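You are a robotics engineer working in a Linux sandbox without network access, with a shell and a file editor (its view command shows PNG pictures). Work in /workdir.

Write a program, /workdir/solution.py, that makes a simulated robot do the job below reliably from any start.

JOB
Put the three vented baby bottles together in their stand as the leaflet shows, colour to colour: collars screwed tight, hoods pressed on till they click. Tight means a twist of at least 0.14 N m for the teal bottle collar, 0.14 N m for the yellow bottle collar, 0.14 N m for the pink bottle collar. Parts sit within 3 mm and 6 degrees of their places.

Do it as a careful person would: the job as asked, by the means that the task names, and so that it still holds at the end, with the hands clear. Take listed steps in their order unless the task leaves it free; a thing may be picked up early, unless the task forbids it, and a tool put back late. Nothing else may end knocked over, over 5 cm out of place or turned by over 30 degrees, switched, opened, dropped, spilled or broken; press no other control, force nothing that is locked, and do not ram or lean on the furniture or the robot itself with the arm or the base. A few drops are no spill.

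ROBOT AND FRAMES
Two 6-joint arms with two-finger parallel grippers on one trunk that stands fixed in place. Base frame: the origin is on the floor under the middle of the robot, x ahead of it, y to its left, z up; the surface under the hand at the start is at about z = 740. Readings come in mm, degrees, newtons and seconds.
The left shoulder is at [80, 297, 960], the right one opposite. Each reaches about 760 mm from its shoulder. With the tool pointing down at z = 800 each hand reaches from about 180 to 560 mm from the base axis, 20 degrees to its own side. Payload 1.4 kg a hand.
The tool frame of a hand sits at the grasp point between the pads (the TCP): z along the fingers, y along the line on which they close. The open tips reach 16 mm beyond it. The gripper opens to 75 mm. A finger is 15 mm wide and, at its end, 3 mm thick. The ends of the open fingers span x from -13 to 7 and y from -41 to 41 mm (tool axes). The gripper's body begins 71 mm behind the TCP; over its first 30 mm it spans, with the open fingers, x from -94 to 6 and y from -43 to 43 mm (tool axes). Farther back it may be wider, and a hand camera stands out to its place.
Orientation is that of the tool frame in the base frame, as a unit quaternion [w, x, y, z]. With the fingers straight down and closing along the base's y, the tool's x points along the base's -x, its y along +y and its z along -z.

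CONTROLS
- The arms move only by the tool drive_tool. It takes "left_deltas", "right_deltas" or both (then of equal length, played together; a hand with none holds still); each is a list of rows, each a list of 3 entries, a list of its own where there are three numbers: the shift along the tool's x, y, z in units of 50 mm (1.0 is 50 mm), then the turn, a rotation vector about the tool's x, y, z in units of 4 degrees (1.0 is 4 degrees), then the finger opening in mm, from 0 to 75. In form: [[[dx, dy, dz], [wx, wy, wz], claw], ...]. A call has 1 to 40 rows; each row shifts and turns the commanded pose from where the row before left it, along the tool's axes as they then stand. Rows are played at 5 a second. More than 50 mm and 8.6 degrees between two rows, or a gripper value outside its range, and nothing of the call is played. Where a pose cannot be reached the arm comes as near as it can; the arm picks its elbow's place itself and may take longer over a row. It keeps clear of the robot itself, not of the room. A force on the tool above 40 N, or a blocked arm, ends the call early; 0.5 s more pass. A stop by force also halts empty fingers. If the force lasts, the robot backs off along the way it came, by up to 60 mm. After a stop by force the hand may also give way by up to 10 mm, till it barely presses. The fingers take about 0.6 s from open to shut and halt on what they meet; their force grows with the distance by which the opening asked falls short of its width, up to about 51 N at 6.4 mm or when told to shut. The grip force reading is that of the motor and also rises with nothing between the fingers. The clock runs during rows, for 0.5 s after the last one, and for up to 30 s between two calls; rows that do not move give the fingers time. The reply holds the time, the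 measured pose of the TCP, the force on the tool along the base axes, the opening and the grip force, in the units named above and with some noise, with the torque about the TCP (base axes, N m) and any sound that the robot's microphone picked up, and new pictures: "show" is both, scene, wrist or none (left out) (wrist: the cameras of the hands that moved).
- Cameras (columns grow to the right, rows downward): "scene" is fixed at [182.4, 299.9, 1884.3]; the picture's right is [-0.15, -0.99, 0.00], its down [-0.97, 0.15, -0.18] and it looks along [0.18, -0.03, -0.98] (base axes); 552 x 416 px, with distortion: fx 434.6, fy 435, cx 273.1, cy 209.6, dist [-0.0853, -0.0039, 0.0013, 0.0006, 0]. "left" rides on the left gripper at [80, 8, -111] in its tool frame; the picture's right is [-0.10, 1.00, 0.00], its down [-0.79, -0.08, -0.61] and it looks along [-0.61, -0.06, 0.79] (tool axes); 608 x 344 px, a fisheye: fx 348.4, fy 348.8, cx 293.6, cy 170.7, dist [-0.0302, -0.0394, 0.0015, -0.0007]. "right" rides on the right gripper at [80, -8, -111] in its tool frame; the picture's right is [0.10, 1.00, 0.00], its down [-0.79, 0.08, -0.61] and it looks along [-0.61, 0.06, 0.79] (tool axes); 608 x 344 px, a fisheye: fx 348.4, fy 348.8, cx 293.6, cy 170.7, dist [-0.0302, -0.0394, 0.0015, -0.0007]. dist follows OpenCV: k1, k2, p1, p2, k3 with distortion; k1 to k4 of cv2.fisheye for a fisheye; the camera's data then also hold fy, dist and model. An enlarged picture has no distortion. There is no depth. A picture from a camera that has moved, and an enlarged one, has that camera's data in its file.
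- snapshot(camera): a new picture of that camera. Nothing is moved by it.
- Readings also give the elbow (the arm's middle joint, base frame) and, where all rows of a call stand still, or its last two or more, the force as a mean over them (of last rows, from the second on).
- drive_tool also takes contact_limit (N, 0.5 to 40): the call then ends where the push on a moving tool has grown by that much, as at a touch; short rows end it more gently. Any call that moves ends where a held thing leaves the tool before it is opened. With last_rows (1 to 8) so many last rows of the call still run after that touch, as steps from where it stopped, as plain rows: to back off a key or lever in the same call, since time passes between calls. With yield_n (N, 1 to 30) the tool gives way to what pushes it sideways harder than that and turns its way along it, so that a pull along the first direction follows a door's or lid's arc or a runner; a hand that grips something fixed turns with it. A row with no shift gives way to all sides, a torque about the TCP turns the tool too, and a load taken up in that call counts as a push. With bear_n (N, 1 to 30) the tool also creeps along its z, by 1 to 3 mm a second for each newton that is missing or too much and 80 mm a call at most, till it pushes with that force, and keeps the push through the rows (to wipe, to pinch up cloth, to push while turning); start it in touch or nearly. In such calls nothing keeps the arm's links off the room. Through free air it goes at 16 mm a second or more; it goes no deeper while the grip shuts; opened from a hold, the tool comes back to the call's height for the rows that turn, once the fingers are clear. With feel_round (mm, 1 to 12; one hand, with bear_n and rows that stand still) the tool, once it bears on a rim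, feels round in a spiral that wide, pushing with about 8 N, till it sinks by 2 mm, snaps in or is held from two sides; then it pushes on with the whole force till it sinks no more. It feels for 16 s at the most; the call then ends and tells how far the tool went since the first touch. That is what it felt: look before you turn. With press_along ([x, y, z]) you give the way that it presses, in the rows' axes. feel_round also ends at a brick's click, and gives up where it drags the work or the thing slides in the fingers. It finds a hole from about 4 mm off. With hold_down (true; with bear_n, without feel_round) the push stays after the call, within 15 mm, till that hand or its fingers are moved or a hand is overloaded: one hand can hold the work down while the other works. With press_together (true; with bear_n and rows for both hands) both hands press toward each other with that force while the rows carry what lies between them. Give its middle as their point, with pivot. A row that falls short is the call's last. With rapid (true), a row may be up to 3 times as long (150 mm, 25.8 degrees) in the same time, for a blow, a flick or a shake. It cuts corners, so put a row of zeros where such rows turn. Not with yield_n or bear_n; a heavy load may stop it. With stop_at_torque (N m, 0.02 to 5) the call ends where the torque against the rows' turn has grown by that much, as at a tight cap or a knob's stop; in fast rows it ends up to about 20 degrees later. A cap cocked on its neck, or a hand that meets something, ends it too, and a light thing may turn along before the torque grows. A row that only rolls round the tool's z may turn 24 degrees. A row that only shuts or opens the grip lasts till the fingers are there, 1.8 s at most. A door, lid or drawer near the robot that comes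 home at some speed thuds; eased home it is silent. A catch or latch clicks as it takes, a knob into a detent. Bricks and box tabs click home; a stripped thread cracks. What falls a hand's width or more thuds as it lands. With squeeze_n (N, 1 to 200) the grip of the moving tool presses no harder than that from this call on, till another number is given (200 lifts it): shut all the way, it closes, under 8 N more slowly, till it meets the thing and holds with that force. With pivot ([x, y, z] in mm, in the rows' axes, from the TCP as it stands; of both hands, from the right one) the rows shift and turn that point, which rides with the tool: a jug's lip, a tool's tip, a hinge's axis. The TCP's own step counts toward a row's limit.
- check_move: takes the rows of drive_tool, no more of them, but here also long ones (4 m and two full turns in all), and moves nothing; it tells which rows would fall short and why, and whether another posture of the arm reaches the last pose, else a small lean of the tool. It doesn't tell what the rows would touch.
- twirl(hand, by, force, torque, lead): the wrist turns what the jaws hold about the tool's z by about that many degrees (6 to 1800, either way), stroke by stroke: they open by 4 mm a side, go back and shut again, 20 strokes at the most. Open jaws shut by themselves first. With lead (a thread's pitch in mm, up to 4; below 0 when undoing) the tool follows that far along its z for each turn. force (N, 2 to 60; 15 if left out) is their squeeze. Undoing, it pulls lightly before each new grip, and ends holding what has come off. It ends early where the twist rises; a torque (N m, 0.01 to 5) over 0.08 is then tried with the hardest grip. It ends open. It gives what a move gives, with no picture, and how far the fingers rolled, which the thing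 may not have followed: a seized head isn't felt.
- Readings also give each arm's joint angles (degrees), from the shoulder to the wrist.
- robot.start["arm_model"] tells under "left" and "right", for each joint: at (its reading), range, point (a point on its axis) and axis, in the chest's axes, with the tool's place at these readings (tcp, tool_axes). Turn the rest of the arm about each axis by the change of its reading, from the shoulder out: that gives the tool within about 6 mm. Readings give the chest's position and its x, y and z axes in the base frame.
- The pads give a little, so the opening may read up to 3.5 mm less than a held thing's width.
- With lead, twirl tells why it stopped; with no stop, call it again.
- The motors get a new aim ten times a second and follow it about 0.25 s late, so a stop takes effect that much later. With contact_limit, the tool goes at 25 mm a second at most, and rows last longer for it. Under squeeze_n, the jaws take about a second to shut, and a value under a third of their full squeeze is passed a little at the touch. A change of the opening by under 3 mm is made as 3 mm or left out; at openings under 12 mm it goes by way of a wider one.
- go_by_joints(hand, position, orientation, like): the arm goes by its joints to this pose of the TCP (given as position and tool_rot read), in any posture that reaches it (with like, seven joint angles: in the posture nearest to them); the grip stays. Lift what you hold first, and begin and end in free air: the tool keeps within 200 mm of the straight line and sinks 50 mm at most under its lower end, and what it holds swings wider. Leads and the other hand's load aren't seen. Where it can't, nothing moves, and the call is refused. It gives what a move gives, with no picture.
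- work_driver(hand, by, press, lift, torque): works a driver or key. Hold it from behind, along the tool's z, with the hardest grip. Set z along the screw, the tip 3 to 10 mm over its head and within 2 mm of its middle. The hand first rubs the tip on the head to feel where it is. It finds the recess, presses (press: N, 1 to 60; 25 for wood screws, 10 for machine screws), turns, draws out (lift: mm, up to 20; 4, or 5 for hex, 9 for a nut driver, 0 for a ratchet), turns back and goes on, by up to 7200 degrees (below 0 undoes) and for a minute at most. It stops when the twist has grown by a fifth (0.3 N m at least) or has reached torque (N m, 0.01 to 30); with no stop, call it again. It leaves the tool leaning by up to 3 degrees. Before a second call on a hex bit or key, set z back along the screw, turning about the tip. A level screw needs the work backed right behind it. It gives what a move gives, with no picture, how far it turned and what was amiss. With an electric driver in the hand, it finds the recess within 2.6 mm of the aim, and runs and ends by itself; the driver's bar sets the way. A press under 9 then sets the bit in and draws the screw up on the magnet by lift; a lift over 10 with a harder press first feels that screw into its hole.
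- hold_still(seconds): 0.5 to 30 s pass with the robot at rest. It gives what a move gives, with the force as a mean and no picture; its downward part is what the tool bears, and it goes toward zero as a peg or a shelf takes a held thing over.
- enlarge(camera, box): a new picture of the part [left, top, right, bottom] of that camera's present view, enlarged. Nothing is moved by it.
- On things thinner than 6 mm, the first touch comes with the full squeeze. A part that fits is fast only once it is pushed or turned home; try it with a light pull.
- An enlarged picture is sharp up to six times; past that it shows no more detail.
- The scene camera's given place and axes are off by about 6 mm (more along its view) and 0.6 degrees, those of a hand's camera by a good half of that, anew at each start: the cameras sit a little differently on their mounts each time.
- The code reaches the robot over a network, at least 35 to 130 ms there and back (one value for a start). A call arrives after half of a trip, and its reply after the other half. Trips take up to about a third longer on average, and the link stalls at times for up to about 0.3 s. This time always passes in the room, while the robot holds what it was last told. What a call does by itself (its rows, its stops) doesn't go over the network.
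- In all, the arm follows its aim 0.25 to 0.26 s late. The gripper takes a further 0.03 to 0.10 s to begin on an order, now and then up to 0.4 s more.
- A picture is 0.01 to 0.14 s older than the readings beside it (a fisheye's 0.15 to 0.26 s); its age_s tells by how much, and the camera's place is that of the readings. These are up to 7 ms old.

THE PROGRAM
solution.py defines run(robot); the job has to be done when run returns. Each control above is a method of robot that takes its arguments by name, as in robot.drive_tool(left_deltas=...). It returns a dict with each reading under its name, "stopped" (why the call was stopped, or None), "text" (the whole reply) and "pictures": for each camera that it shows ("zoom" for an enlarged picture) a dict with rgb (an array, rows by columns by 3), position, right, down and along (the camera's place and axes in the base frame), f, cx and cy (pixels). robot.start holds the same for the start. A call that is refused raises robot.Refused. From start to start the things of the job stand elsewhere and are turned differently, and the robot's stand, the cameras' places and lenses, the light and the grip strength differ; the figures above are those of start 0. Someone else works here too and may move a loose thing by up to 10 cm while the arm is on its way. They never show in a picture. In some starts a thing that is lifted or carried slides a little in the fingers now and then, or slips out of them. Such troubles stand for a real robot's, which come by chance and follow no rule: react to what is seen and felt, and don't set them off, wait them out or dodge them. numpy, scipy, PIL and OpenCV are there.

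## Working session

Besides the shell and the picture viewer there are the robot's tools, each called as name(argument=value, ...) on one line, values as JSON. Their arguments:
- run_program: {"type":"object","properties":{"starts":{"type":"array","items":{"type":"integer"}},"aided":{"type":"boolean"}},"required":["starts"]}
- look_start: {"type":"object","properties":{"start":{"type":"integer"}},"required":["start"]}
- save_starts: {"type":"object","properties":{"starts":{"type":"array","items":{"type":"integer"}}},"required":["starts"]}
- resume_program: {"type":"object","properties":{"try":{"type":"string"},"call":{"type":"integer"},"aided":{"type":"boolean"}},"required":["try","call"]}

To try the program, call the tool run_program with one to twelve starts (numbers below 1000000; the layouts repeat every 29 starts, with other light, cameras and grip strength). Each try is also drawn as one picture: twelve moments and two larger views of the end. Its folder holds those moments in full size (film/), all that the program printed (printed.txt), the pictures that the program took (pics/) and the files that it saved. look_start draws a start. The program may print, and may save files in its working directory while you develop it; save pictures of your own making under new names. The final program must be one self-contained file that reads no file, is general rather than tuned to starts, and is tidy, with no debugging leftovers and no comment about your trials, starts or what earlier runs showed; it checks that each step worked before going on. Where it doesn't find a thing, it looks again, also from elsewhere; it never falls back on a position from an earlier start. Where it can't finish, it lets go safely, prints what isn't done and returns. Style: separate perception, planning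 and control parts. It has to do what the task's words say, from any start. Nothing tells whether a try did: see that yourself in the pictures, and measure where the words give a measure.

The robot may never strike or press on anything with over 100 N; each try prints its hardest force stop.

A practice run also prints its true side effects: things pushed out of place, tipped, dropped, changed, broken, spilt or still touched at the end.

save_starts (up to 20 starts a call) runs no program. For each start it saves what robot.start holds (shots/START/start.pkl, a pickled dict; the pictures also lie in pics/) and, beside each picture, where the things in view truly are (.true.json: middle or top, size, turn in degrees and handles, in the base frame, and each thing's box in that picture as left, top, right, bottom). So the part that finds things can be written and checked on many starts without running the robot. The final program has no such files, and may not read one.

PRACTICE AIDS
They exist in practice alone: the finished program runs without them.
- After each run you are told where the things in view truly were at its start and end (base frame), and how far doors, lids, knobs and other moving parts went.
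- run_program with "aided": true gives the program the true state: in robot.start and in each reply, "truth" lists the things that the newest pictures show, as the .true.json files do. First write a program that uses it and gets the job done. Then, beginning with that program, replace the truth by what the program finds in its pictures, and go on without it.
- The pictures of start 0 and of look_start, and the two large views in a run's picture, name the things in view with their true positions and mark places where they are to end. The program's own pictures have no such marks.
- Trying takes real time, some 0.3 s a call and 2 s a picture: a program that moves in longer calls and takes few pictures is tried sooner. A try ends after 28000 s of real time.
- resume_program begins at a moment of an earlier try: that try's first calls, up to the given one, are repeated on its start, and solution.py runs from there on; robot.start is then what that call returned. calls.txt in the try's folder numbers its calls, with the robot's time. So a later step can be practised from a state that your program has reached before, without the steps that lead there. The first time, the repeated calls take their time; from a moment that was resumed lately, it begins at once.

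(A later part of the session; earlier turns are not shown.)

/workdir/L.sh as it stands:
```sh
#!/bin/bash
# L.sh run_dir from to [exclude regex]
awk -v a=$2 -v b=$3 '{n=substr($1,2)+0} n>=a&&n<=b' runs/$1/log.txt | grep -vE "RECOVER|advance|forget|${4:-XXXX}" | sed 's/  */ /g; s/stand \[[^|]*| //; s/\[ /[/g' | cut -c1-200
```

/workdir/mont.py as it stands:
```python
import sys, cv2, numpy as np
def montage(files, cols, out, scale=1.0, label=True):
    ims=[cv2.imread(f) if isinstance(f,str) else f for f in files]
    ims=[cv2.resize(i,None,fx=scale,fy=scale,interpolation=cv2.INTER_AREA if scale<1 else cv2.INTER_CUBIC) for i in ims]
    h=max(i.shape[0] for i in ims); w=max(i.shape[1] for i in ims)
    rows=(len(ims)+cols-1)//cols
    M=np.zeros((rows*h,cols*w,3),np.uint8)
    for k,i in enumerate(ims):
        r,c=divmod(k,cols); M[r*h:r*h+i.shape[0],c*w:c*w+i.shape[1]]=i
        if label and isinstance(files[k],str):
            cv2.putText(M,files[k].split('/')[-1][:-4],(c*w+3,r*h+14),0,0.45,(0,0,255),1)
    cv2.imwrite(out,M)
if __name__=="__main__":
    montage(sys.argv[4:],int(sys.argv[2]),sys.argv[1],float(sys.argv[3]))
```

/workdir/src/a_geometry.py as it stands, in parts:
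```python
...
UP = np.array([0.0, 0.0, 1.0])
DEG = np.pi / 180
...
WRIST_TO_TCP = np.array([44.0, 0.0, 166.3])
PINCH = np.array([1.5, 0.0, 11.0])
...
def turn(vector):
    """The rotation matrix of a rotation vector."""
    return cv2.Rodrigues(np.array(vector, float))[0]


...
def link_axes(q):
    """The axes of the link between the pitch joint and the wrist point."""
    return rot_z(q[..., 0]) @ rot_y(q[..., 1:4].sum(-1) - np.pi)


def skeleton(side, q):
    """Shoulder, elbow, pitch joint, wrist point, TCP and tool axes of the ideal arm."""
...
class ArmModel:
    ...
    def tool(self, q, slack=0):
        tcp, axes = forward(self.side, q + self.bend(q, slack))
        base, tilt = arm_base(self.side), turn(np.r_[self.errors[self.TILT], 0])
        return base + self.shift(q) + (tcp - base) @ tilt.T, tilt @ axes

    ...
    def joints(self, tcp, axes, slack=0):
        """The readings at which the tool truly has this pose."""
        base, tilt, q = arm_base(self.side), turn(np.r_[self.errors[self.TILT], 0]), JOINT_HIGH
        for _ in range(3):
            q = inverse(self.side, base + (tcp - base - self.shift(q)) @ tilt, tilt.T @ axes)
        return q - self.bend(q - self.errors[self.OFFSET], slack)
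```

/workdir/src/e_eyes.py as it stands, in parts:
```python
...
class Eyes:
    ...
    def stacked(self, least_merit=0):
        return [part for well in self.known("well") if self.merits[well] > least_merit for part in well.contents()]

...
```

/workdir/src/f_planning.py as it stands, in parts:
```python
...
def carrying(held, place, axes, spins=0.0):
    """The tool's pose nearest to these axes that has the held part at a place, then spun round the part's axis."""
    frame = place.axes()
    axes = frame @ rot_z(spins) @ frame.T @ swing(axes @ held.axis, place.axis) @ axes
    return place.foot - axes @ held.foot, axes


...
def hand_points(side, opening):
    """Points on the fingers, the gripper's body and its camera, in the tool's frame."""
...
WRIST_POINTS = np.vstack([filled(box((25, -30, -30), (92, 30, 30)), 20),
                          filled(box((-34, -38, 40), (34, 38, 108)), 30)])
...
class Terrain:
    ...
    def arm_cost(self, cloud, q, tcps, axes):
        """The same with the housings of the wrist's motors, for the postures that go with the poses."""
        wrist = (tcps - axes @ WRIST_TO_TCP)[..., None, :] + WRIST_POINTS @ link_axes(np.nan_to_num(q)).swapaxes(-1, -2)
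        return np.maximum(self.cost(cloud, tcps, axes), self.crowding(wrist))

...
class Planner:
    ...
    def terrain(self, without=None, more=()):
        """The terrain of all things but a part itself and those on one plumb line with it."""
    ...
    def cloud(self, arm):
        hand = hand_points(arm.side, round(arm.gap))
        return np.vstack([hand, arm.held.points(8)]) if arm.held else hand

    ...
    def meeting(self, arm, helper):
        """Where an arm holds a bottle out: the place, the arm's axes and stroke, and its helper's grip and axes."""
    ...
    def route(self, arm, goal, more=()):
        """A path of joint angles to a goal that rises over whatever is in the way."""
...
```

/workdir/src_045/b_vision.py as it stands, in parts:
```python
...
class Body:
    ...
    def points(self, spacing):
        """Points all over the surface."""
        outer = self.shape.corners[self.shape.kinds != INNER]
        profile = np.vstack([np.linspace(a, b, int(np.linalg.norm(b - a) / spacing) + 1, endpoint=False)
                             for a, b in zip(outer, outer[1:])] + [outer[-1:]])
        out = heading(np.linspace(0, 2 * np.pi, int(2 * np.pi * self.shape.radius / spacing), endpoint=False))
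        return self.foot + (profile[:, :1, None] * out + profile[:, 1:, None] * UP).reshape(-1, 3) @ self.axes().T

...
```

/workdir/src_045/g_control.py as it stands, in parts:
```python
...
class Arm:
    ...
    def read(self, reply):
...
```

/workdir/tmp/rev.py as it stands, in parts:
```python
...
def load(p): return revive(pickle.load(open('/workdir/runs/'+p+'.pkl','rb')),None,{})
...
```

```bash
cd /workdir && cat src/a_geometry.py
```

```text
import collections
import contextlib
import copy
import functools
import itertools

import cv2
import numpy as np
from scipy.linalg import block_diag
from scipy.spatial.transform import Rotation

# ======================================================================================
# Geometry: rotations and the arms' kinematics. Lengths are in mm, angles in radians.
# ======================================================================================

TABLE = 740.0
UP = np.array([0.0, 0.0, 1.0])
DEG = np.pi / 180
SIDES = {"left": -1, "right": 1}
POINTING_DOWN = np.diag([-1.0, 1.0, -1.0])
UPPER_ARM = 264.0
FOREARM = np.array([245.0, 0.0, 60.0])
WRIST_LINK = 74.0
WRIST_TO_TCP = np.array([44.0, 0.0, 166.3])
PINCH = np.array([1.5, 0.0, 11.0])
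WIDEST = 75.0
JOINT_LOW = np.array([-110, -70, 27, -83, -80, -112]) * DEG
JOINT_HIGH = np.array([110, 110, 165, 84, 80, 112]) * DEG


def rot(axis, angle):
    """Rotation matrices about one of the three axes, for an angle or an array of angles."""
    i, j = (axis + 1) % 3, (axis + 2) % 3
    matrix = np.zeros(np.shape(angle) + (3, 3))
    matrix[..., axis, axis] = 1
    matrix[..., i, i] = matrix[..., j, j] = np.cos(angle)
    matrix[..., j, i] = np.sin(angle)
    matrix[..., i, j] = -matrix[..., j, i]
    return matrix


rot_x, rot_y, rot_z = (functools.partial(rot, axis) for axis in range(3))


def turn(vector):
    """The rotation matrix of a rotation vector."""
    return cv2.Rodrigues(np.array(vector, float))[0]


def turn_of(matrix):
    """The rotation vector of a rotation matrix."""
    return Rotation.from_matrix(matrix).as_rotvec()


def unit(v):
    return v / (np.linalg.norm(v, axis=-1, keepdims=True) + 1e-12)


def swing(a, b):
    """The shortest rotation that takes direction a to direction b."""
    return turn(unit(np.cross(a, b) + [1e-9, 0, 0]) * angle_between(a, b))


def angle_between(a, b):
    return np.arctan2(np.linalg.norm(np.cross(a, b)), np.dot(a, b))


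def heading(azimuth):
    return rot_z(azimuth)[..., 0]


def flat_distance(a, b):
    return float(np.hypot(a[0] - b[0], a[1] - b[1]))


def tool_axes(azimuth, lean):
    """The tool with its jaws closing level and its fingers leaning from plumb toward the azimuth."""
    return rot_z(azimuth) @ rot_y(-lean) @ POINTING_DOWN


def arm_base(side):
    return np.array([60.0, -300.0 * SIDES[side], 960.0])


def link_axes(q):
    """The axes of the link between the pitch joint and the wrist point."""
    return rot_z(q[..., 0]) @ rot_y(q[..., 1:4].sum(-1) - np.pi)


def skeleton(side, q):
    """Shoulder, elbow, pitch joint, wrist point, TCP and tool axes of the ideal arm."""
    link, q = link_axes(q), np.moveaxis(q, -1, 0)
    plane = rot_z(q[0])
    shoulder = arm_base(side) + plane[..., 0] * 20
    elbow = shoulder + (plane @ rot_y(q[1]))[..., 2] * UPPER_ARM
    pitch_joint = elbow + plane @ rot_y(q[1] + q[2] - np.pi / 2) @ FOREARM
    wrist = pitch_joint - link[..., 2] * WRIST_LINK
    axes = link @ rot_x(-q[4]) @ rot_z(-q[5]) @ POINTING_DOWN
    return shoulder, elbow, pitch_joint, wrist, wrist + axes @ WRIST_TO_TCP, axes


def forward(side, q):
    return skeleton(side, q)[4:]


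def inverse(side, tcp, axes):
    """Joint angles of the ideal arm with its elbow up; not a number beyond its reach."""
    wrist = tcp - axes @ WRIST_TO_TCP - arm_base(side)
    azimuth = np.arctan2(wrist[..., 1], wrist[..., 0])
    hand = rot_z(-azimuth) @ axes @ POINTING_DOWN
    pitch, sway = np.arctan2(hand[..., 0, 2], hand[..., 2, 2]), np.arcsin(np.clip(hand[..., 1, 2], -1, 1))
    rolled = rot_x(sway) @ rot_y(-pitch) @ hand
    out = np.hypot(wrist[..., 0], wrist[..., 1]) + np.sin(pitch) * WRIST_LINK - 20
    up = wrist[..., 2] + np.cos(pitch) * WRIST_LINK
    cosine = (UPPER_ARM ** 2 + out ** 2 + up ** 2 - FOREARM @ FOREARM) / (2 * UPPER_ARM * np.hypot(out, up))
    shoulder = np.arctan2(out, up) - np.arccos(np.where(np.abs(cosine) < 1, cosine, np.nan))
    forearm = np.arctan2(np.cos(shoulder) * UPPER_ARM - up, out - np.sin(shoulder) * UPPER_ARM)
    elbow = forearm + np.arctan2(FOREARM[2], FOREARM[0]) + np.pi / 2 - shoulder
    return np.stack([azimuth, shoulder, elbow, pitch + np.pi - shoulder - elbow, sway,
                     -np.arctan2(rolled[..., 1, 0], rolled[..., 0, 0])], -1)


def freedom(q):
    """How far the joint nearest to one of its limits is from it; negative where there are no such angles."""
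    return np.nan_to_num(np.minimum(q - JOINT_LOW, JOINT_HIGH - q).min(-1), nan=-1)


def jacobian(side, q, point=None):
    """How a point riding with the tool (rows 0-2) and the tool's turn (rows 3-5) follow the joints."""
    shoulder, elbow, pitch_joint, wrist, tcp, axes = skeleton(side, q)
    across = rot_z(q[0])[:, 1]
    joint_axes = np.array([UP, across, across, across, -link_axes(q)[:, 0], axes[:, 2]])
    pivots = np.array([arm_base(side), shoulder, elbow, pitch_joint, wrist, wrist])
    return np.vstack([np.cross(joint_axes, (tcp if point is None else point) - pivots).T, joint_axes.T])


def weight_torques(side, q):
    """Roughly the torque (N m) with which the arm's own weight loads each joint."""
    shoulder, elbow, pitch_joint, wrist, _, axes = skeleton(side, q)
    masses = np.array([1.5, 1.0, 0.45, 1.1])
    centres = np.stack([(shoulder + elbow) / 2, (elbow + pitch_joint) / 2, wrist, wrist + 70 * axes[..., 2]], -2)
    plane, torques = rot_z(q[..., 0]), np.zeros(q.shape)
    for k, pivot in enumerate((shoulder, elbow, pitch_joint)):
        torques[..., k + 1] = ((centres[..., k:, :] - pivot[..., None, :]) @ plane)[..., 0] @ masses[k:]
    torques[..., 4] = -70 * masses[3] * np.sin(q[..., 4]) * np.cos(q[..., 1:4].sum(-1) - np.pi)
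    return torques * 9.81e-3


class ArmModel:
    """Where an arm and its camera truly are for given motor readings.

    The errors: 6 joint offsets, 4 flexes under weight, 6 plays, the base's shift (3) and tilt (2),
    and the camera mount's shift (3) and turn (3).
    """

    OFFSET, FLEX, PLAY = slice(0, 6), slice(6, 10), slice(10, 16)
    SHIFT, TILT, MOUNT = slice(16, 19), slice(19, 21), slice(21, 27)
    EXPECTED = np.r_[np.zeros(6), np.array([0, 0, 0.25, 1.4]) * DEG,
                     np.array([0.11, 0.08, 0.02, 0.04, 0.18, 0.07]) * DEG, 0, 0, 0, 0, -0.8 * DEG, np.zeros(6)]
    SPREAD = np.r_[np.array([1.5, 1.5, 1.5, 3, 3, 3, 0.06, 0.1, 0.4, 0.8]) * DEG, np.full(6, 0.06 * DEG),
                   12, 12, 5, 0.7 * DEG, 0.7 * DEG, 4, 3, 4, np.full(3, 0.4 * DEG)]

    def __init__(self, side, errors=None):
        self.side = side
        self.errors = self.EXPECTED.copy() if errors is None else errors
        s = SIDES[side]
        u, _, v = np.linalg.svd(np.array([[0.098 * s, 0.995, 0], [-0.787, 0.078 * s, -0.612],
                                          [-0.609, 0.06 * s, 0.791]]).T)
        self.nominal_mount = np.array([80.5, -8.0 * s, -111.0]), u @ v

    def bend(self, q, slack):
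        e = self.errors
        return e[self.OFFSET] + np.r_[0, e[self.FLEX], 0] * weight_torques(self.side, q) - e[self.PLAY] * slack

    def mount(self):
        e = self.errors[self.MOUNT]
        return self.nominal_mount[0] + e[:3], turn(e[3:]) @ self.nominal_mount[1]

    def shift(self, q):
        """The base's shift as it shows at the hand: along a stretched arm only so much of it does."""
        along = (rot_z(q[..., 0]) @ rot_y(q[..., 1] + q[..., 2] / 2 - 7 * DEG))[..., 2]
        outward, most = along @ self.errors[self.SHIFT], 39 * np.sin(q[..., 2] / 2 - 9 * DEG)
        return self.errors[self.SHIFT] + along * (np.clip(outward, -most, most) - outward)[..., None]

    def tool(self, q, slack=0):
        tcp, axes = forward(self.side, q + self.bend(q, slack))
        base, tilt = arm_base(self.side), turn(np.r_[self.errors[self.TILT], 0])
        return base + self.shift(q) + (tcp - base) @ tilt.T, tilt @ axes

    def camera(self, q, slack=0):
        (tcp, axes), (place, view) = self.tool(q, slack), self.mount()
        return tcp + axes @ place, axes @ view

    def joints(self, tcp, axes, slack=0):
        """The readings at which the tool truly has this pose."""
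        base, tilt, q = arm_base(self.side), turn(np.r_[self.errors[self.TILT], 0]), JOINT_HIGH
        for _ in range(3):
            q = inverse(self.side, base + (tcp - base - self.shift(q)) @ tilt, tilt.T @ axes)
        return q - self.bend(q - self.errors[self.OFFSET], slack)
```

```bash
cd /workdir && sed -n 325,350p runs/047_start568/calls.txt | cut -c1-250; awk '$1>=325 && $1<=350' runs/047_start568/trim.txt; cat tmp/rev.py; ls runs/047_start568/v03[2-5]*; ls runs/047_start568/film; cat runs/047_start568/printed.txt
```

```text
325 645.3 s drive_tool
326 646.6 s drive_tool
327 649.0 s drive_tool
328 654.9 s drive_tool
329 654.9 s snapshot
330 656.1 s drive_tool
331 661.2 s drive_tool
332 664.2 s drive_tool
333 665.4 s drive_tool
334 667.1 s drive_tool
335 668.1 s drive_tool
336 670.0 s drive_tool
337 672.0 s drive_tool
338 674.0 s drive_tool
339 676.0 s drive_tool
340 678.0 s drive_tool
341 679.4 s drive_tool
342 680.6 s drive_tool
343 683.6 s drive_tool
344 688.9 s drive_tool
345 695.0 s drive_tool
346 695.1 s snapshot
347 698.6 s drive_tool
348 698.7 s snapshot
349 701.3 s drive_tool
350 701.4 s snapshot
328 left -0.14 0.33 0.74 -0.07 0.04 0.07 1 1 1 1 1 1 -0.58 -0.74 -3.32 -0.06 -0.17 -0.08 -23.0 1.0 139.0 8.0 27.0 -91.0
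331 right -0.2 -0.03 -0.55 0.35 -0.11 0.01 1 1 1 1 1 1 0.34 -0.14 0.31 -0.01 0.04 0.01 47.0 -11.0 145.0 -4.0 -7.0 -35.0
344 right 0.09 -0.3 0.3 -0.21 0.11 0.3 1 1 1 1 1 1 0.33 0.05 -0.0 -0.03 0.01 -0.02 -12.0 -35.0 130.0 70.0 0.0 0.0
345 left 0.21 0.14 0.52 -0.36 -0.2 0.34 1 1 1 1 1 1 -0.9 -0.19 -3.8 -0.06 -0.19 -0.11 15.0 -3.0 123.0 44.0 6.0 17.0
347 left 0.06 0.42 0.21 0.0 0.3 0.25 1 1 1 1 1 1 -0.78 0.06 -3.93 -0.09 -0.17 -0.14 -5.0 13.0 108.0 43.0 0.0 -3.0
exec(open('/workdir/tmp/off.py').read())
exec(compile(open('/workdir/src/h_job.py').read(),'h_job','exec'))
np.set_printoptions(precision=1,suppress=True,linewidth=200)
_t=open('/workdir/exp/trace.py').read(); exec(_t[_t.index('def revive'):_t.index('def _ck')])
def load(p): return revive(pickle.load(open('/workdir/runs/'+p+'.pkl','rb')),None,{})
def topmap(job,name,extra=()):
    im=np.full((900,1500,3),255,np.uint8)
    px=lambda p:(int(800-p[1]),int(950-p[0]))
    for s in job.eyes.slabs:
        for p in s.points(6): cv2.circle(im,px(p),1,(0,int(min(255,(p[2]-740))),0),-1)
    for b in job.eyes.atlas.bodies:
        for p in b.points(5): cv2.circle(im,px(p),1,(200,0,0),-1)
    for pts in extra:
        for p in pts: cv2.circle(im,px(p),1,(0,0,255),-1)
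    cv2.imwrite(name,im)
runs/047_start568/v0322.jpg
runs/047_start568/v0324.jpg
runs/047_start568/v0329.jpg
runs/047_start568/v0346.jpg
runs/047_start568/v0348.jpg
runs/047_start568/v0350.jpg
runs/047_start568/v0352.jpg
runs/047_start568/v0355.jpg
runs/047_start568/v0358.jpg
00_0s.png
01_51s.png
02_101s.png
03_171s.png
04_243s.png
05_346s.png
06_479s.png
07_661s.png
08_864s.png
09_1066s.png
10_1249s.png
11_1385s.png
All three bottles are put together.
```

```bash
cd /workdir && python3 mont.py tmp/m.jpg 2 1.0 runs/047_start568/v0324.jpg runs/047_start568/v0329.jpg runs/047_start568/v0346.jpg runs/047_start568/v0348.jpg runs/047_start568/v0358.jpg runs/047_start568/v0371.jpg; ls runs/047_start568/v03*
```

```text
runs/047_start568/v0317.jpg
runs/047_start568/v0319.jpg
runs/047_start568/v0322.jpg
runs/047_start568/v0324.jpg
runs/047_start568/v0329.jpg
runs/047_start568/v0346.jpg
runs/047_start568/v0348.jpg
runs/047_start568/v0350.jpg
runs/047_start568/v0352.jpg
runs/047_start568/v0355.jpg
runs/047_start568/v0358.jpg
runs/047_start568/v0360.jpg
runs/047_start568/v0363.jpg
runs/047_start568/v0366.jpg
runs/047_start568/v0371.jpg
runs/047_start568/v0373.jpg
runs/047_start568/v0375.jpg
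runs/047_start568/v0379.jpg
runs/047_start568/v0381.jpg
runs/047_start568/v0384.jpg
runs/047_start568/v0386.jpg
runs/047_start568/v0389.jpg
runs/047_start568/v0392.jpg
```

View /workdir/tmp/m.jpg

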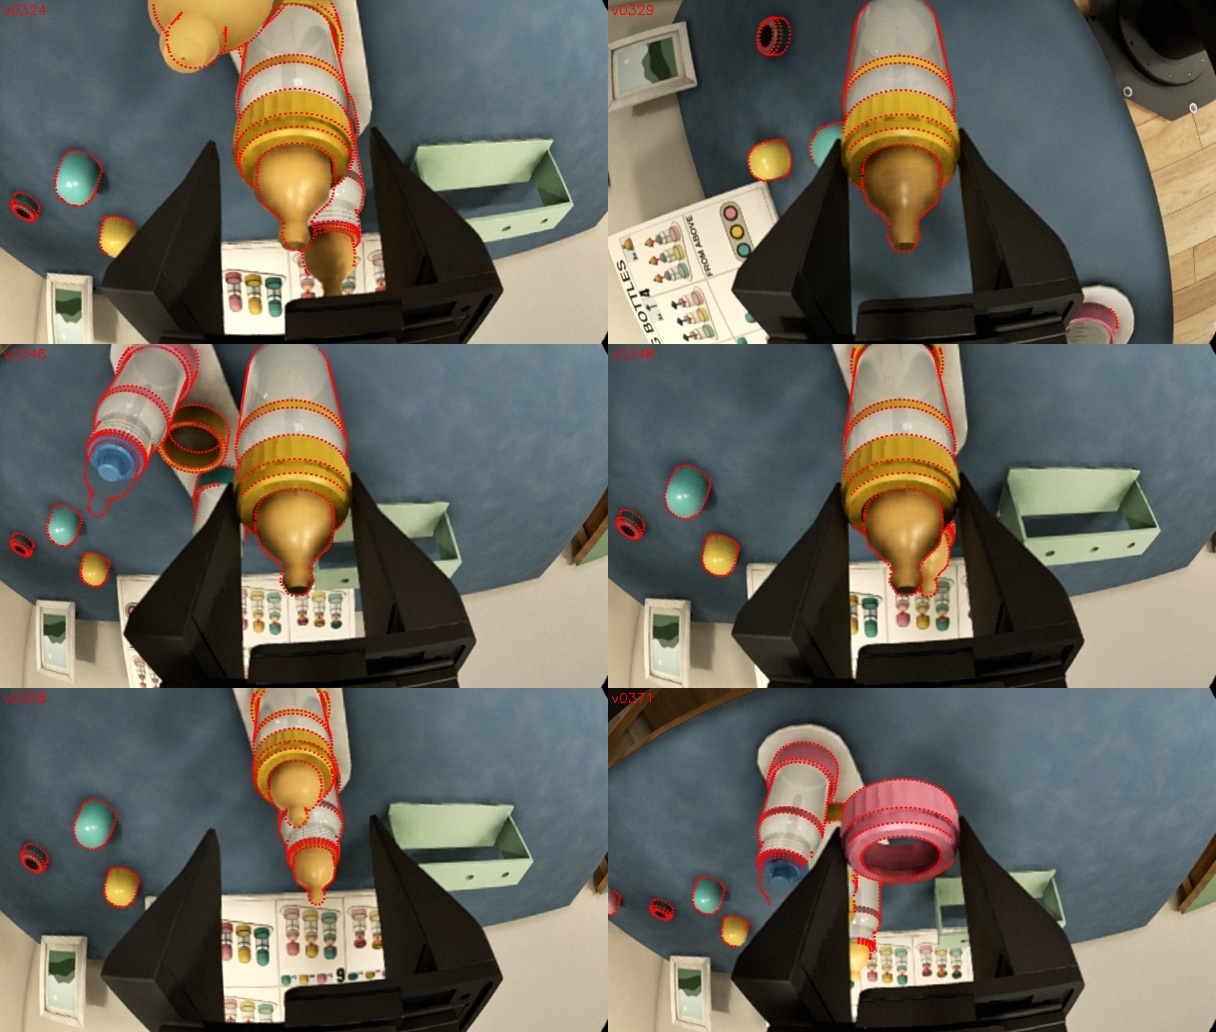

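View /workdir/runs/047_start568/film/07_661s.png

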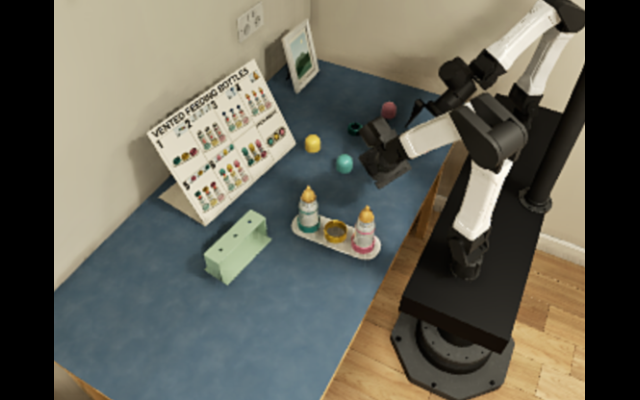

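```bash
cd /workdir && cat > tmp/z1.py <<'E'
exec(open('/workdir/tmp/rev.py').read())
job=load('047_start568/ck0327'); arm=job.rig.arms['left']; P=job.planner
print('q',arm.q/DEG)
place, axes, stroke, held, hax = P.meeting(arm, job.rig.arms['right'])
print('place',place.foot,place.axis,'stroke',stroke/DEG)
q0=arm.model.joints(*carrying(arm.held,place,axes)); print('meet q',q0/DEG)
# after 25 deg of turn
tcp,ax=arm.model.tool(q0); c=tcp+ax@PINCH; ax2=turn(-22*DEG*place.axis)@ax
arm.q=arm.model.joints(c-ax2@PINCH,ax2); print('after',arm.q/DEG)
goal=np.array([15,-3,123,44,6,17])*DEG
path=P.route(arm,goal)
T=P.terrain(); pts=np.vstack([b.points(2.5) for b in job.eyes.stacked()])
from scipy.spatial import cKDTree
tree=cKDTree(pts); cloud=P.cloud(arm); nh=len(hand_points('left',round(arm.gap)))
for q in path:
    tcp,ax=arm.model.tool(q); C=tcp+cloud@ax.T; W=(tcp-ax@WRIST_TO_TCP)+WRIST_POINTS@link_axes(q).T
    d=tree.query(C)[0]; dw=tree.query(W)[0]; sk=skeleton('left',q)
    print(q/DEG,'tcp',tcp,'hand %.0f'%d[:nh].min(),cloud[d[:nh].argmin()],'held %.0f'%d[nh:].min(),'wrist %.0f'%dw.min(),WRIST_POINTS[dw.argmin()],'wp',sk[3],'pj',sk[2],T.arm_cost(cloud,q[None],tcp[None]-10*UP,ax[None]))
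E
python3 tmp/z1.py
```

```text
q [ -4.9  13.5 107.5  44.1   1.2  -0. ]
place [354.   -9.6 832.2] [-0.1  0.8  0.6] stroke 119.99999999999999
meet q [-22.5   0.4 137.9   8.4  26.9 -91.3]
after [-22.5  -0.4 140.    0.7  27.8 -72.7]
[-22.5  -5.  140.    4.4  27.8 -72.7] tcp [329.9  80.3 925.8] hand 82 [-92.   52.5 -54. ] held 168 wrist 142 [ 25.  30. -30.] wp [ 301.   200.3 1035.8] pj [ 256.5  218.7 1092. ] [0.]
[-22.5  -9.6 140.    8.1  27.8 -72.7] tcp [321.9  83.4 942.6] hand 84 [-92.   52.5 -54. ] held 172 wrist 155 [ 25.  30. -30.] wp [ 291.4  204.3 1051.6] pj [ 246.2  223.  1107. ] [0.]
[-22.5 -14.2 140.   11.8  27.8 -72.7] tcp [312.7  87.  958.6] hand 88 [-92.   52.5 -54. ] held 174 wrist 168 [ 25.  30. -30.] wp [ 280.8  208.7 1066.5] pj [ 234.7  227.7 1121.1] [0.]
[-22.5 -18.8 140.   15.4  27.8 -72.7] tcp [302.5  91.  973.6] hand 93 [-92.   52.5 -54. ] held 177 wrist 181 [ 25.  30. -30.] wp [ 269.2  213.5 1080.3] pj [ 222.3  232.9 1134.1] [0.]
[-22.5 -21.8 140.   17.9  27.8 -72.7] tcp [295.2  93.9 983. ] hand 98 [-92.   52.5 -54. ] held 180 wrist 190 [ 25.  30. -30.] wp [ 260.9  216.9 1088.9] pj [ 213.5  236.5 1142.2] [0.]
[-21.9 -23.4 139.8  19.7  27.5 -71.4] tcp [292.8  98.8 986.7] hand 99 [-92.   52.5 -54. ] held 177 wrist 194 [ 25.  30. -30.] wp [ 257.2  220.6 1093.9] pj [ 209.6  239.8 1147.2] [0.]
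[-20.8 -23.5 139.3  21.   26.8 -68.8] tcp [295.6 105.8 985.2] hand 97 [-92.   52.5 -54. ] held 169 wrist 195 [ 25.  30. -30.] wp [ 258.3  224.5 1095.6] pj [ 210.9  242.5 1149.5] [0.]
[-19.2 -23.6 138.5  22.9  25.9 -64.9] tcp [299.3 116.6 983.1] hand 95 [-92.   52.5 -54. ] held 158 wrist 196 [ 25.  30. -30.] wp [ 259.7  230.4 1098.2] pj [ 212.7  246.8 1153. ] [0.]
[-17.6 -23.7 137.8  24.8  24.9 -61. ] tcp [302.5 127.7 981.1] hand 95 [-92.   52.5 -54. ] held 146 wrist 197 [ 25.  30. -30.] wp [ 260.8  236.4 1100.8] pj [ 214.4  251.1 1156.5] [0.]
[-16.  -23.8 137.1  26.6  24.  -57.1] tcp [305.1 139.1 979.2] hand 96 [-92.   52.5 -54. ] held 134 wrist 199 [ 25.  30. -30.] wp [ 261.7  242.3 1103.4] pj [ 215.9  255.4 1160. ] [0.]
[-14.3 -23.9 136.3  28.5  23.  -53.2] tcp [307.3 150.6 977.5] hand 98 [-76.6  52.5 -54. ] held 123 wrist 201 [ 25.  30. -30.] wp [ 262.4  248.3 1106.1] pj [ 217.2  259.9 1163.5] [0.]
[-12.7 -24.1 135.6  30.4  22.1 -49.3] tcp [308.9 162.4 976. ] hand 98 [-53.5  52.5 -54. ] held 112 wrist 203 [ 25.   28.5 -30. ] wp [ 262.8  254.3 1108.7] pj [ 218.3  264.3 1167. ] [0.]
[-11.1 -24.2 134.8  32.3  21.1 -45.4] tcp [309.9 174.4 974.7] hand 98 [-19.4  24.5  -1.3] held 101 wrist 205 [ 25.    8.5 -30. ] wp [ 263.   260.3 1111.4] pj [ 219.3  268.8 1170.5] [0.]
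[ -9.4 -24.3 134.1  34.2  20.2 -41.5] tcp [310.4 186.4 973.6] hand 89 [-10.7  24.5   8.7] held 89 wrist 207 [ 25.    8.5 -30. ] wp [ 263.   266.3 1114.2] pj [ 220.   273.4 1174. ] [0.]
[ -7.8 -24.4 133.4  36.1  19.2 -37.6] tcp [310.3 198.6 972.7] hand 78 [-4.3 24.5 16. ] held 76 wrist 210 [ 25.    8.5 -30. ] wp [ 262.7  272.2 1116.9] pj [ 220.6  278.  1177.6] [0.]
[ -6.2 -24.5 132.6  37.9  18.3 -33.7] tcp [309.7 210.8 972.1] hand 69 [-4.3 24.5 16. ] held 63 wrist 212 [ 25.    8.5 -30. ] wp [ 262.1  278.1 1119.7] pj [ 221.   282.6 1181.1] [0.]
[ -4.6 -24.6 131.9  39.8  17.4 -29.8] tcp [308.5 223.1 971.6] hand 61 [ 7.  27.3 16. ] held 50 wrist 215 [ 25.  -28.5 -30. ] wp [ 261.3  284.  1122.5] pj [ 221.2  287.2 1184.6] [0.]
[ -2.9 -24.7 131.1  41.7  16.4 -25.9] tcp [306.7 235.3 971.5] hand 56 [ 7.  27.3 16. ] held 36 wrist 217 [ 25.  -28.5 -30. ] wp [ 260.3  289.8 1125.3] pj [ 221.3  291.8 1188.2] [0.2]
[ -1.3 -24.9 130.4  43.6  15.5 -22. ] tcp [304.4 247.5 971.5] hand 53 [ 7.  27.3 16. ] held 21 wrist 219 [ 25.  -28.5 -30. ] wp [ 259.1  295.5 1128.2] pj [ 221.1  296.4 1191.7] [0.8]
[  0.3 -25.  129.7  45.5  14.5 -18.1] tcp [301.6 259.6 971.9] hand 55 [ 7.  27.3 16. ] held 7 wrist 221 [ 25. -30. -30.] wp [ 257.6  301.2 1131. ] pj [ 220.7  300.9 1195.2] [16.]
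[  2.  -25.1 128.9  47.3  13.6 -14.2] tcp [298.2 271.5 972.5] hand 59 [ 7.  24.5 16. ] held 0 wrist 224 [ 25. -30. -30.] wp [ 255.9  306.7 1133.9] pj [ 220.2  305.5 1198.8] [300.]
[  3.6 -25.2 128.2  49.2  12.6 -10.3] tcp [294.3 283.4 973.3] hand 66 [ 7.  24.5 16. ] held 1 wrist 227 [ 25. -30. -30.] wp [ 253.9  312.2 1136.8] pj [ 219.5  310.  1202.3] [300.]
[  5.2 -25.3 127.4  51.1  11.7  -6.4] tcp [290.  295.  974.5] hand 72 [  7.  -24.5  16. ] held 1 wrist 230 [ 25. -30. -30.] wp [ 251.8  317.5 1139.8] pj [ 218.6  314.5 1205.8] [300.]
[  6.9 -25.4 126.7  53.   10.7  -2.5] tcp [285.1 306.4 975.8] hand 75 [ -1.4 -24.5  16. ] held 1 wrist 233 [ 25. -30. -30.] wp [ 249.4  322.8 1142.7] pj [ 217.5  318.9 1209.4] [300.]
[  8.5 -25.5 126.   54.9   9.8   1.4] tcp [279.8 317.5 977.5] hand 79 [ -4.3 -24.5  16. ] held 1 wrist 236 [ 25. -30. -30.] wp [ 246.8  327.9 1145.7] pj [ 216.2  323.3 1212.9] [300.]
[ 10.1 -25.7 125.2  56.8   8.8   5.3] tcp [274.1 328.4 979.4] hand 85 [ -4.3 -24.5  16. ] held 13 wrist 240 [ 25. -30. -30.] wp [ 244.1  332.8 1148.7] pj [ 214.8  327.6 1216.4] [2.2]
[ 11.7 -25.8 124.5  58.6   7.9   9.2] tcp [268.  338.9 981.6] hand 93 [ -4.3 -24.5  16. ] held 28 wrist 244 [ 25. -30. -30.] wp [ 241.1  337.6 1151.7] pj [ 213.2  331.8 1220. ] [0.2]
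[ 13.4 -25.9 123.7  60.5   6.9  13.1] tcp [261.5 349.1 984. ] hand 102 [ -4.3 -24.5  16. ] held 44 wrist 248 [ 25. -30. -30.] wp [ 238.   342.3 1154.7] pj [ 211.4  336.  1223.5] [0.]
[ 14.5 -26.  123.2  61.8   6.3  15.7] tcp [257.  355.7 985.7] hand 109 [ -4.3 -24.5  16. ] held 54 wrist 251 [ 25. -30. -30.] wp [ 235.8  345.3 1156.7] pj [ 210.1  338.7 1225.8] [0.]
[ 15.  -24.5 123.   61.2   6.   17. ] tcp [260.3 360.5 982.7] hand 107 [ -4.3 -24.5  16. ] held 57 wrist 247 [ 25. -30. -30.] wp [ 241.1  348.5 1153.9] pj [ 216.3  341.9 1223.3] [0.]
[ 15.  -21.4 123.   58.7   6.   17. ] tcp [271.3 363.5 974.4] hand 98 [ -4.3 -24.5  16. ] held 54 wrist 238 [ 25. -30. -30.] wp [ 253.8  351.9 1145.6] pj [ 229.7  345.5 1215.3] [0.]
[ 15.  -16.8 123.   55.    6.   17. ] tcp [286.9 367.7 960.6] hand 86 [ -4.3 -24.5  16. ] held 49 wrist 225 [ 25. -30. -30.] wp [ 272.   356.8 1131.9] pj [ 249.   350.7 1202. ] [0.]
[ 15.  -12.2 123.   51.4   6.   17. ] tcp [301.4 371.7 945.3] hand 76 [  7.  -27.3  16. ] held 45 wrist 211 [ 25. -30. -30.] wp [ 289.1  361.4 1116.7] pj [ 267.2  355.5 1187.1] [0.]
[ 15.   -7.6 123.   47.7   6.   17. ] tcp [314.7 375.3 928.6] hand 69 [  7.  -27.3  16. ] held 47 wrist 197 [ 25. -30. -30.] wp [ 305.   365.7 1100. ] pj [ 284.2  360.1 1170.8] [0.]
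[ 15.  -3. 123.  44.   6.  17.] tcp [326.7 378.5 910.6] hand 63 [  7.  -27.3  16. ] held 49 wrist 184 [ 25. -30. -30.] wp [ 319.6  369.6 1082. ] pj [ 299.9  364.3 1153.1] [0.]
```

```bash
cd /workdir && ./L.sh 047_start269 490 560 | cut -c1-240; ./L.sh 047_start269 1 490 | grep -n "teat" | cut -c1-220 | tail -42
```

```text
#496 1070s settle x2 step mm [-0.9 -0.7 -0.5]
#497 1070s reloc collar q0.83 n159 ray/side/up [-0.1 1.9 0.1] elbow 63 
#499 1073s gap 48.6 crept [0.1 -0.1 0. ]
#500 1075s INSERT right pink well@[322.4 17. 739.9]
#504 1083s locate pink bottle q0.57 n23 d [5.2 3.2 -0.1] FAILED
#504 1083s sight collar lean 34 est [-1. 0.1 62.1] tilt [0.2 0.1] ERR [0.2 -1.5 0.1] truetilt 0 q99
#506 1086s sight collar lean 34 est [-2.2 2.2 14.2] tilt [0.3 -0. ] ERR [-0.3 -0.2 0.3] truetilt 0 q98
#507 1089s settle x1 step mm [0.3 8.3 0.6]
#508 1089s sight collar lean 34 est [2.2 0.2 16.4] tilt [-0.8 -0.1] ERR [-0.2 -0.3 0.4] truetilt 1 q97
#510 1092s sight collar lean 34 est [0.2 0.2 4.4] tilt [0.7 -0.1] ERR [-0.3 1. -0.5] truetilt 0 q97
#510 1092s lowered False F [-1.8 -1.1 1.6]
#512 1095s sight collar lean 34 est [-2.5 0.3 19.8] tilt [0.7 0. ] ERR [-0.4 -0.7 -0.2] truetilt 0 q89
#513 1098s settle x1 step mm [0.2 14.2 -0.1]
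#514 1098s sight collar lean 34 est [3.5 0.2 22. ] tilt [-0.7 0.2] ERR [-0.3 0. 0.1] truetilt 1 q82
#515 1101s settle x1 step mm [-0.3 14.1 -0.5]
#517 1103s locate pink bottle q0.76 n78 d [2.4 0.5 0.7] 
#517 1103s sight collar lean 34 est [-0. 0.3 4.3] tilt [0.9 0.1] ERR [-1.3 0.5 -0.7] truetilt 1 q96
#517 1103s lowered False F [-0.2 -1.6 3.1]
#519 1106s sight collar lean 34 est [-2.2 0.7 20.4] tilt [0.4 0. ] ERR [-0.2 -0.3 0.4] truetilt 0 q84
#521 1111s settle x2 step mm [0.5 13.9 -0.3]
#522 1111s sight collar lean 34 est [1.8 0.8 22. ] tilt [-0.5 0.1] ERR [0.1 -0.4 0.1] truetilt 1 q78
#523 1114s settle x1 step mm [0.2 14.7 -0.2]
#525 1116s sight collar lean 33 est [-0.5 0. 4.6] tilt [1.3 0.1] ERR [-1.1 -0.6 -0.3] truetilt 1 q99
#525 1116s lowered False F [-1.5 -1.4 2. ]
#527 1119s sight collar lean 33 est [-1.9 0.7 20.5] tilt [0.5 0. ] ERR [-0.4 0.5 -0.4] truetilt 0 q85
#528 1122s settle x1 step mm [0.2 15.6 -0.5]
#529 1122s sight collar lean 33 est [4. 0.4 23.7] tilt [-1.1 0.1] ERR [-1.2 0.4 -0.2] truetilt 1 q80
#530 1125s settle x1 step mm [-0.3 16.5 0.5]
#532 1127s sight collar lean 36 est [2.4 0.5 7.7] tilt [3.7 0.3] ERR [-0.6 0.3 -0.2] truetilt 3 q91
#532 1127s lowered False F [-1.9 -3. 4. ]
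#534 1132s onseat teat q0.40 n81 d [-0.3 -1.4 -2. ] ax [-8.8 -7.9] FAILED
#536 1135s onseat teat q0.41 n74 d [-0.3 -0.4 -1.8] ax [0.5 -0.1] FAILED
#538 1138s onseat teat q0.46 n74 d [-0.4 -0.1 -1.8] ax [-0.1 -0.4] FAILED
#539 1143s [drive_tool] ['heard: thud']
#540 1143s onseat teat q0.46 n74 d [-0.2 -0. -1.3] ax [-2.3 3.1] FAILED
#541 1143s onseat vent q0.87 n65 d [0. -0.3 0.1] ax [-0. -0.5] 
#541 1143s truth: bottle [324 24 802] t0 z748.0 | tube [324 24 827] t0 z784.0
#541 1143s truth: bottle [324 24 802] t0 z748.0 | tube [324 24 827] t0 z784.0
#541 1143s >>> Trying again: the teat doesn't sit right.
#542 1145s SEARCH [teat]
#544 1148s onseat teat q0.62 n29 d [-0.6 0.1 -3.6] ax [3.3 4.8] FAILED
#546 1154s onseat teat q0.65 n26 d [-3.3 -2.3 -1.4] ax [7.4 -0.7] FAILED
#548 1160s onseat teat q0.39 n74 d [-2. 0.7 -0.9] ax [0.3 -0.4] FAILED
#555 1168s onseat teat q0.70 n43 d [-0.8 0.6 -0.4] ax [0.8 -1.4] FAILED
#557 1177s onseat teat q0.37 n60 d [-0.5 0.8 -1.2] ax [-0.3 0.8] FAILED
#559 1183s onseat teat q0.41 n58 d [-0.5 0.9 -1.4] ax [-0.4 1.3] FAILED
91:#188 389s PICK Move(0 left teat@[382.6 -155.1 740. ] lean28 )
93:#197 408s reloc teat q0.83 n129 ray/side/up [0.1 -0.2 -0.2] elbow 67 
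96:#204 423s sight teat lean 29 est [-0.6 0.7 26.8] tilt [-0.4 -0. ] ERR [-0.2 -0.2 -0.2] truetilt 1 q90
97:#206 425s sight teat lean 29 est [0.5 0.7 11.8] tilt [-0.6 -0.1] ERR [-0.2 -0.7 -0.2] truetilt 1 q93
99:#209 431s sight teat lean 29 est [1.9 0.5 12.3] tilt [-0.9 -0.1] ERR [-0.2 -0.4 -0.7] truetilt 2 q93
100:#211 434s sight teat lean 28 est [-0.2 0.4 3.1] tilt [-0.1 -0.1] ERR [-0.2 0.4 0.1] truetilt 0 q93
102:#214 439s onseat teat q0.95 n91 d [0. -0.9 -0. ] ax [-0.8 0.3] 
103:#214 439s truth: bottle [437 138 802] t0 z748.0 | tube [437 137 827] t0 z784.0 | teat [437 137 878] t0 z858.0
104:#214 439s PICK Move(0 right teat@[449.7 -122.9 740. ] lean22 )
106:#223 461s reloc teat q0.77 n140 ray/side/up [-0.3 0.3 -0.3] elbow 103 
110:#230 474s sight teat lean 23 est [2.9 4.3 30. ] tilt [-0.6 -0.4] ERR [-0.2 -0.4 0. ] truetilt 2 q90
112:#232 476s sight teat lean 23 est [0.4 -1.1 12.3] tilt [0.4 -0.2] ERR [-0.1 -0.4 0.3] truetilt 1 q91
115:#238 489s sight teat lean 23 est [1.5 -0.8 12.6] tilt [0.2 -0.2] ERR [-0.4 0.2 0.6] truetilt 1 q91
117:#241 494s sight teat lean 23 est [0.6 1.8 2.7] tilt [1.3 0.8] ERR [0. 0.1 -0.3] truetilt 1 q96
119:#243 497s sight teat lean 23 est [1. 0.8 16.9] tilt [0.1 -0.2] ERR [-0.6 -0.4 0.9] truetilt 1 q93
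122:#246 502s sight teat lean 24 est [3.3 -0.3 17.1] tilt [0.1 -0. ] ERR [-0.3 -0.4 0.1] truetilt 1 q94
124:#255 522s sight teat lean 23 est [0.2 0.3 -0.5] tilt [1.4 -0.4] ERR [0.7 0.2 -0.5] truetilt 1 q88
127:#258 527s onseat teat q0.83 n99 d [-1. -1.6 0. ] ax [-0.2 -0.4] 
128:#258 527s truth: tube [380 81 827] t0 z784.0 | bottle [380 81 802] t0 z748.0 | teat [380 81 878] t0 z858.0
129:#258 527s PICK Move(2 right teat@[600.1 -34.4 740. ] lean34 )
130:#265 539s reloc teat q0.88 n127 ray/side/up [1.1 -1.1 0. ] elbow 48 
134:#272 554s sight teat lean 35 est [-1.6 1.6 26. ] tilt [-0. -0.1] ERR [-1.1 -0.7 0. ] truetilt 2 q87
135:#274 556s sight teat lean 35 est [0.5 2.1 11.6] tilt [-0.7 0.1] ERR [-0.8 0.2 -0.4] truetilt 2 q92
138:#277 562s sight teat lean 35 est [2.2 -0.4 12.3] tilt [-1.3 0. ] ERR [-1. -0. -0.7] truetilt 2 q93
139:#279 564s sight teat lean 36 est [0.3 -0.3 -0.5] tilt [1.3 0.2] ERR [-0.7 -0. -0.5] truetilt 0 q85
141:#282 569s onseat teat q0.81 n95 d [0.1 -0. 0. ] ax [0.4 0.1] 
142:#282 569s truth: teat [326 25 878] t0 z858.0 | bottle [325 24 802] t0 z748.0 | tube [326 25 827] t0 z784.0
156:#310 625s truth: bottle [435 140 802] t0 z748.0 | tube [435 140 827] t0 z784.0 | teat [435 140 878] t0 z858.0 | collar [435 140 859] t0 z849.0
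189:#385 804s truth: bottle [437 139 802] t0 z748.0 | tube [436 140 827] t0 z784.0 | teat [437 139 878] t0 z858.0 | collar [437 139 855] t0 z844.0
205:#412 857s truth: tube [379 82 827] t0 z784.0 | bottle [379 81 802] t0 z748.0 | teat [380 81 878] t0 z858.0 | collar [379 81 859] t0 z849.0
243:#488 1052s truth: tube [379 81 827] t0 z784.0 | bottle [379 82 802] t0 z748.0 | teat [379 81 878] t0 z858.0 | collar [379 82 855] t0 z844.0
```

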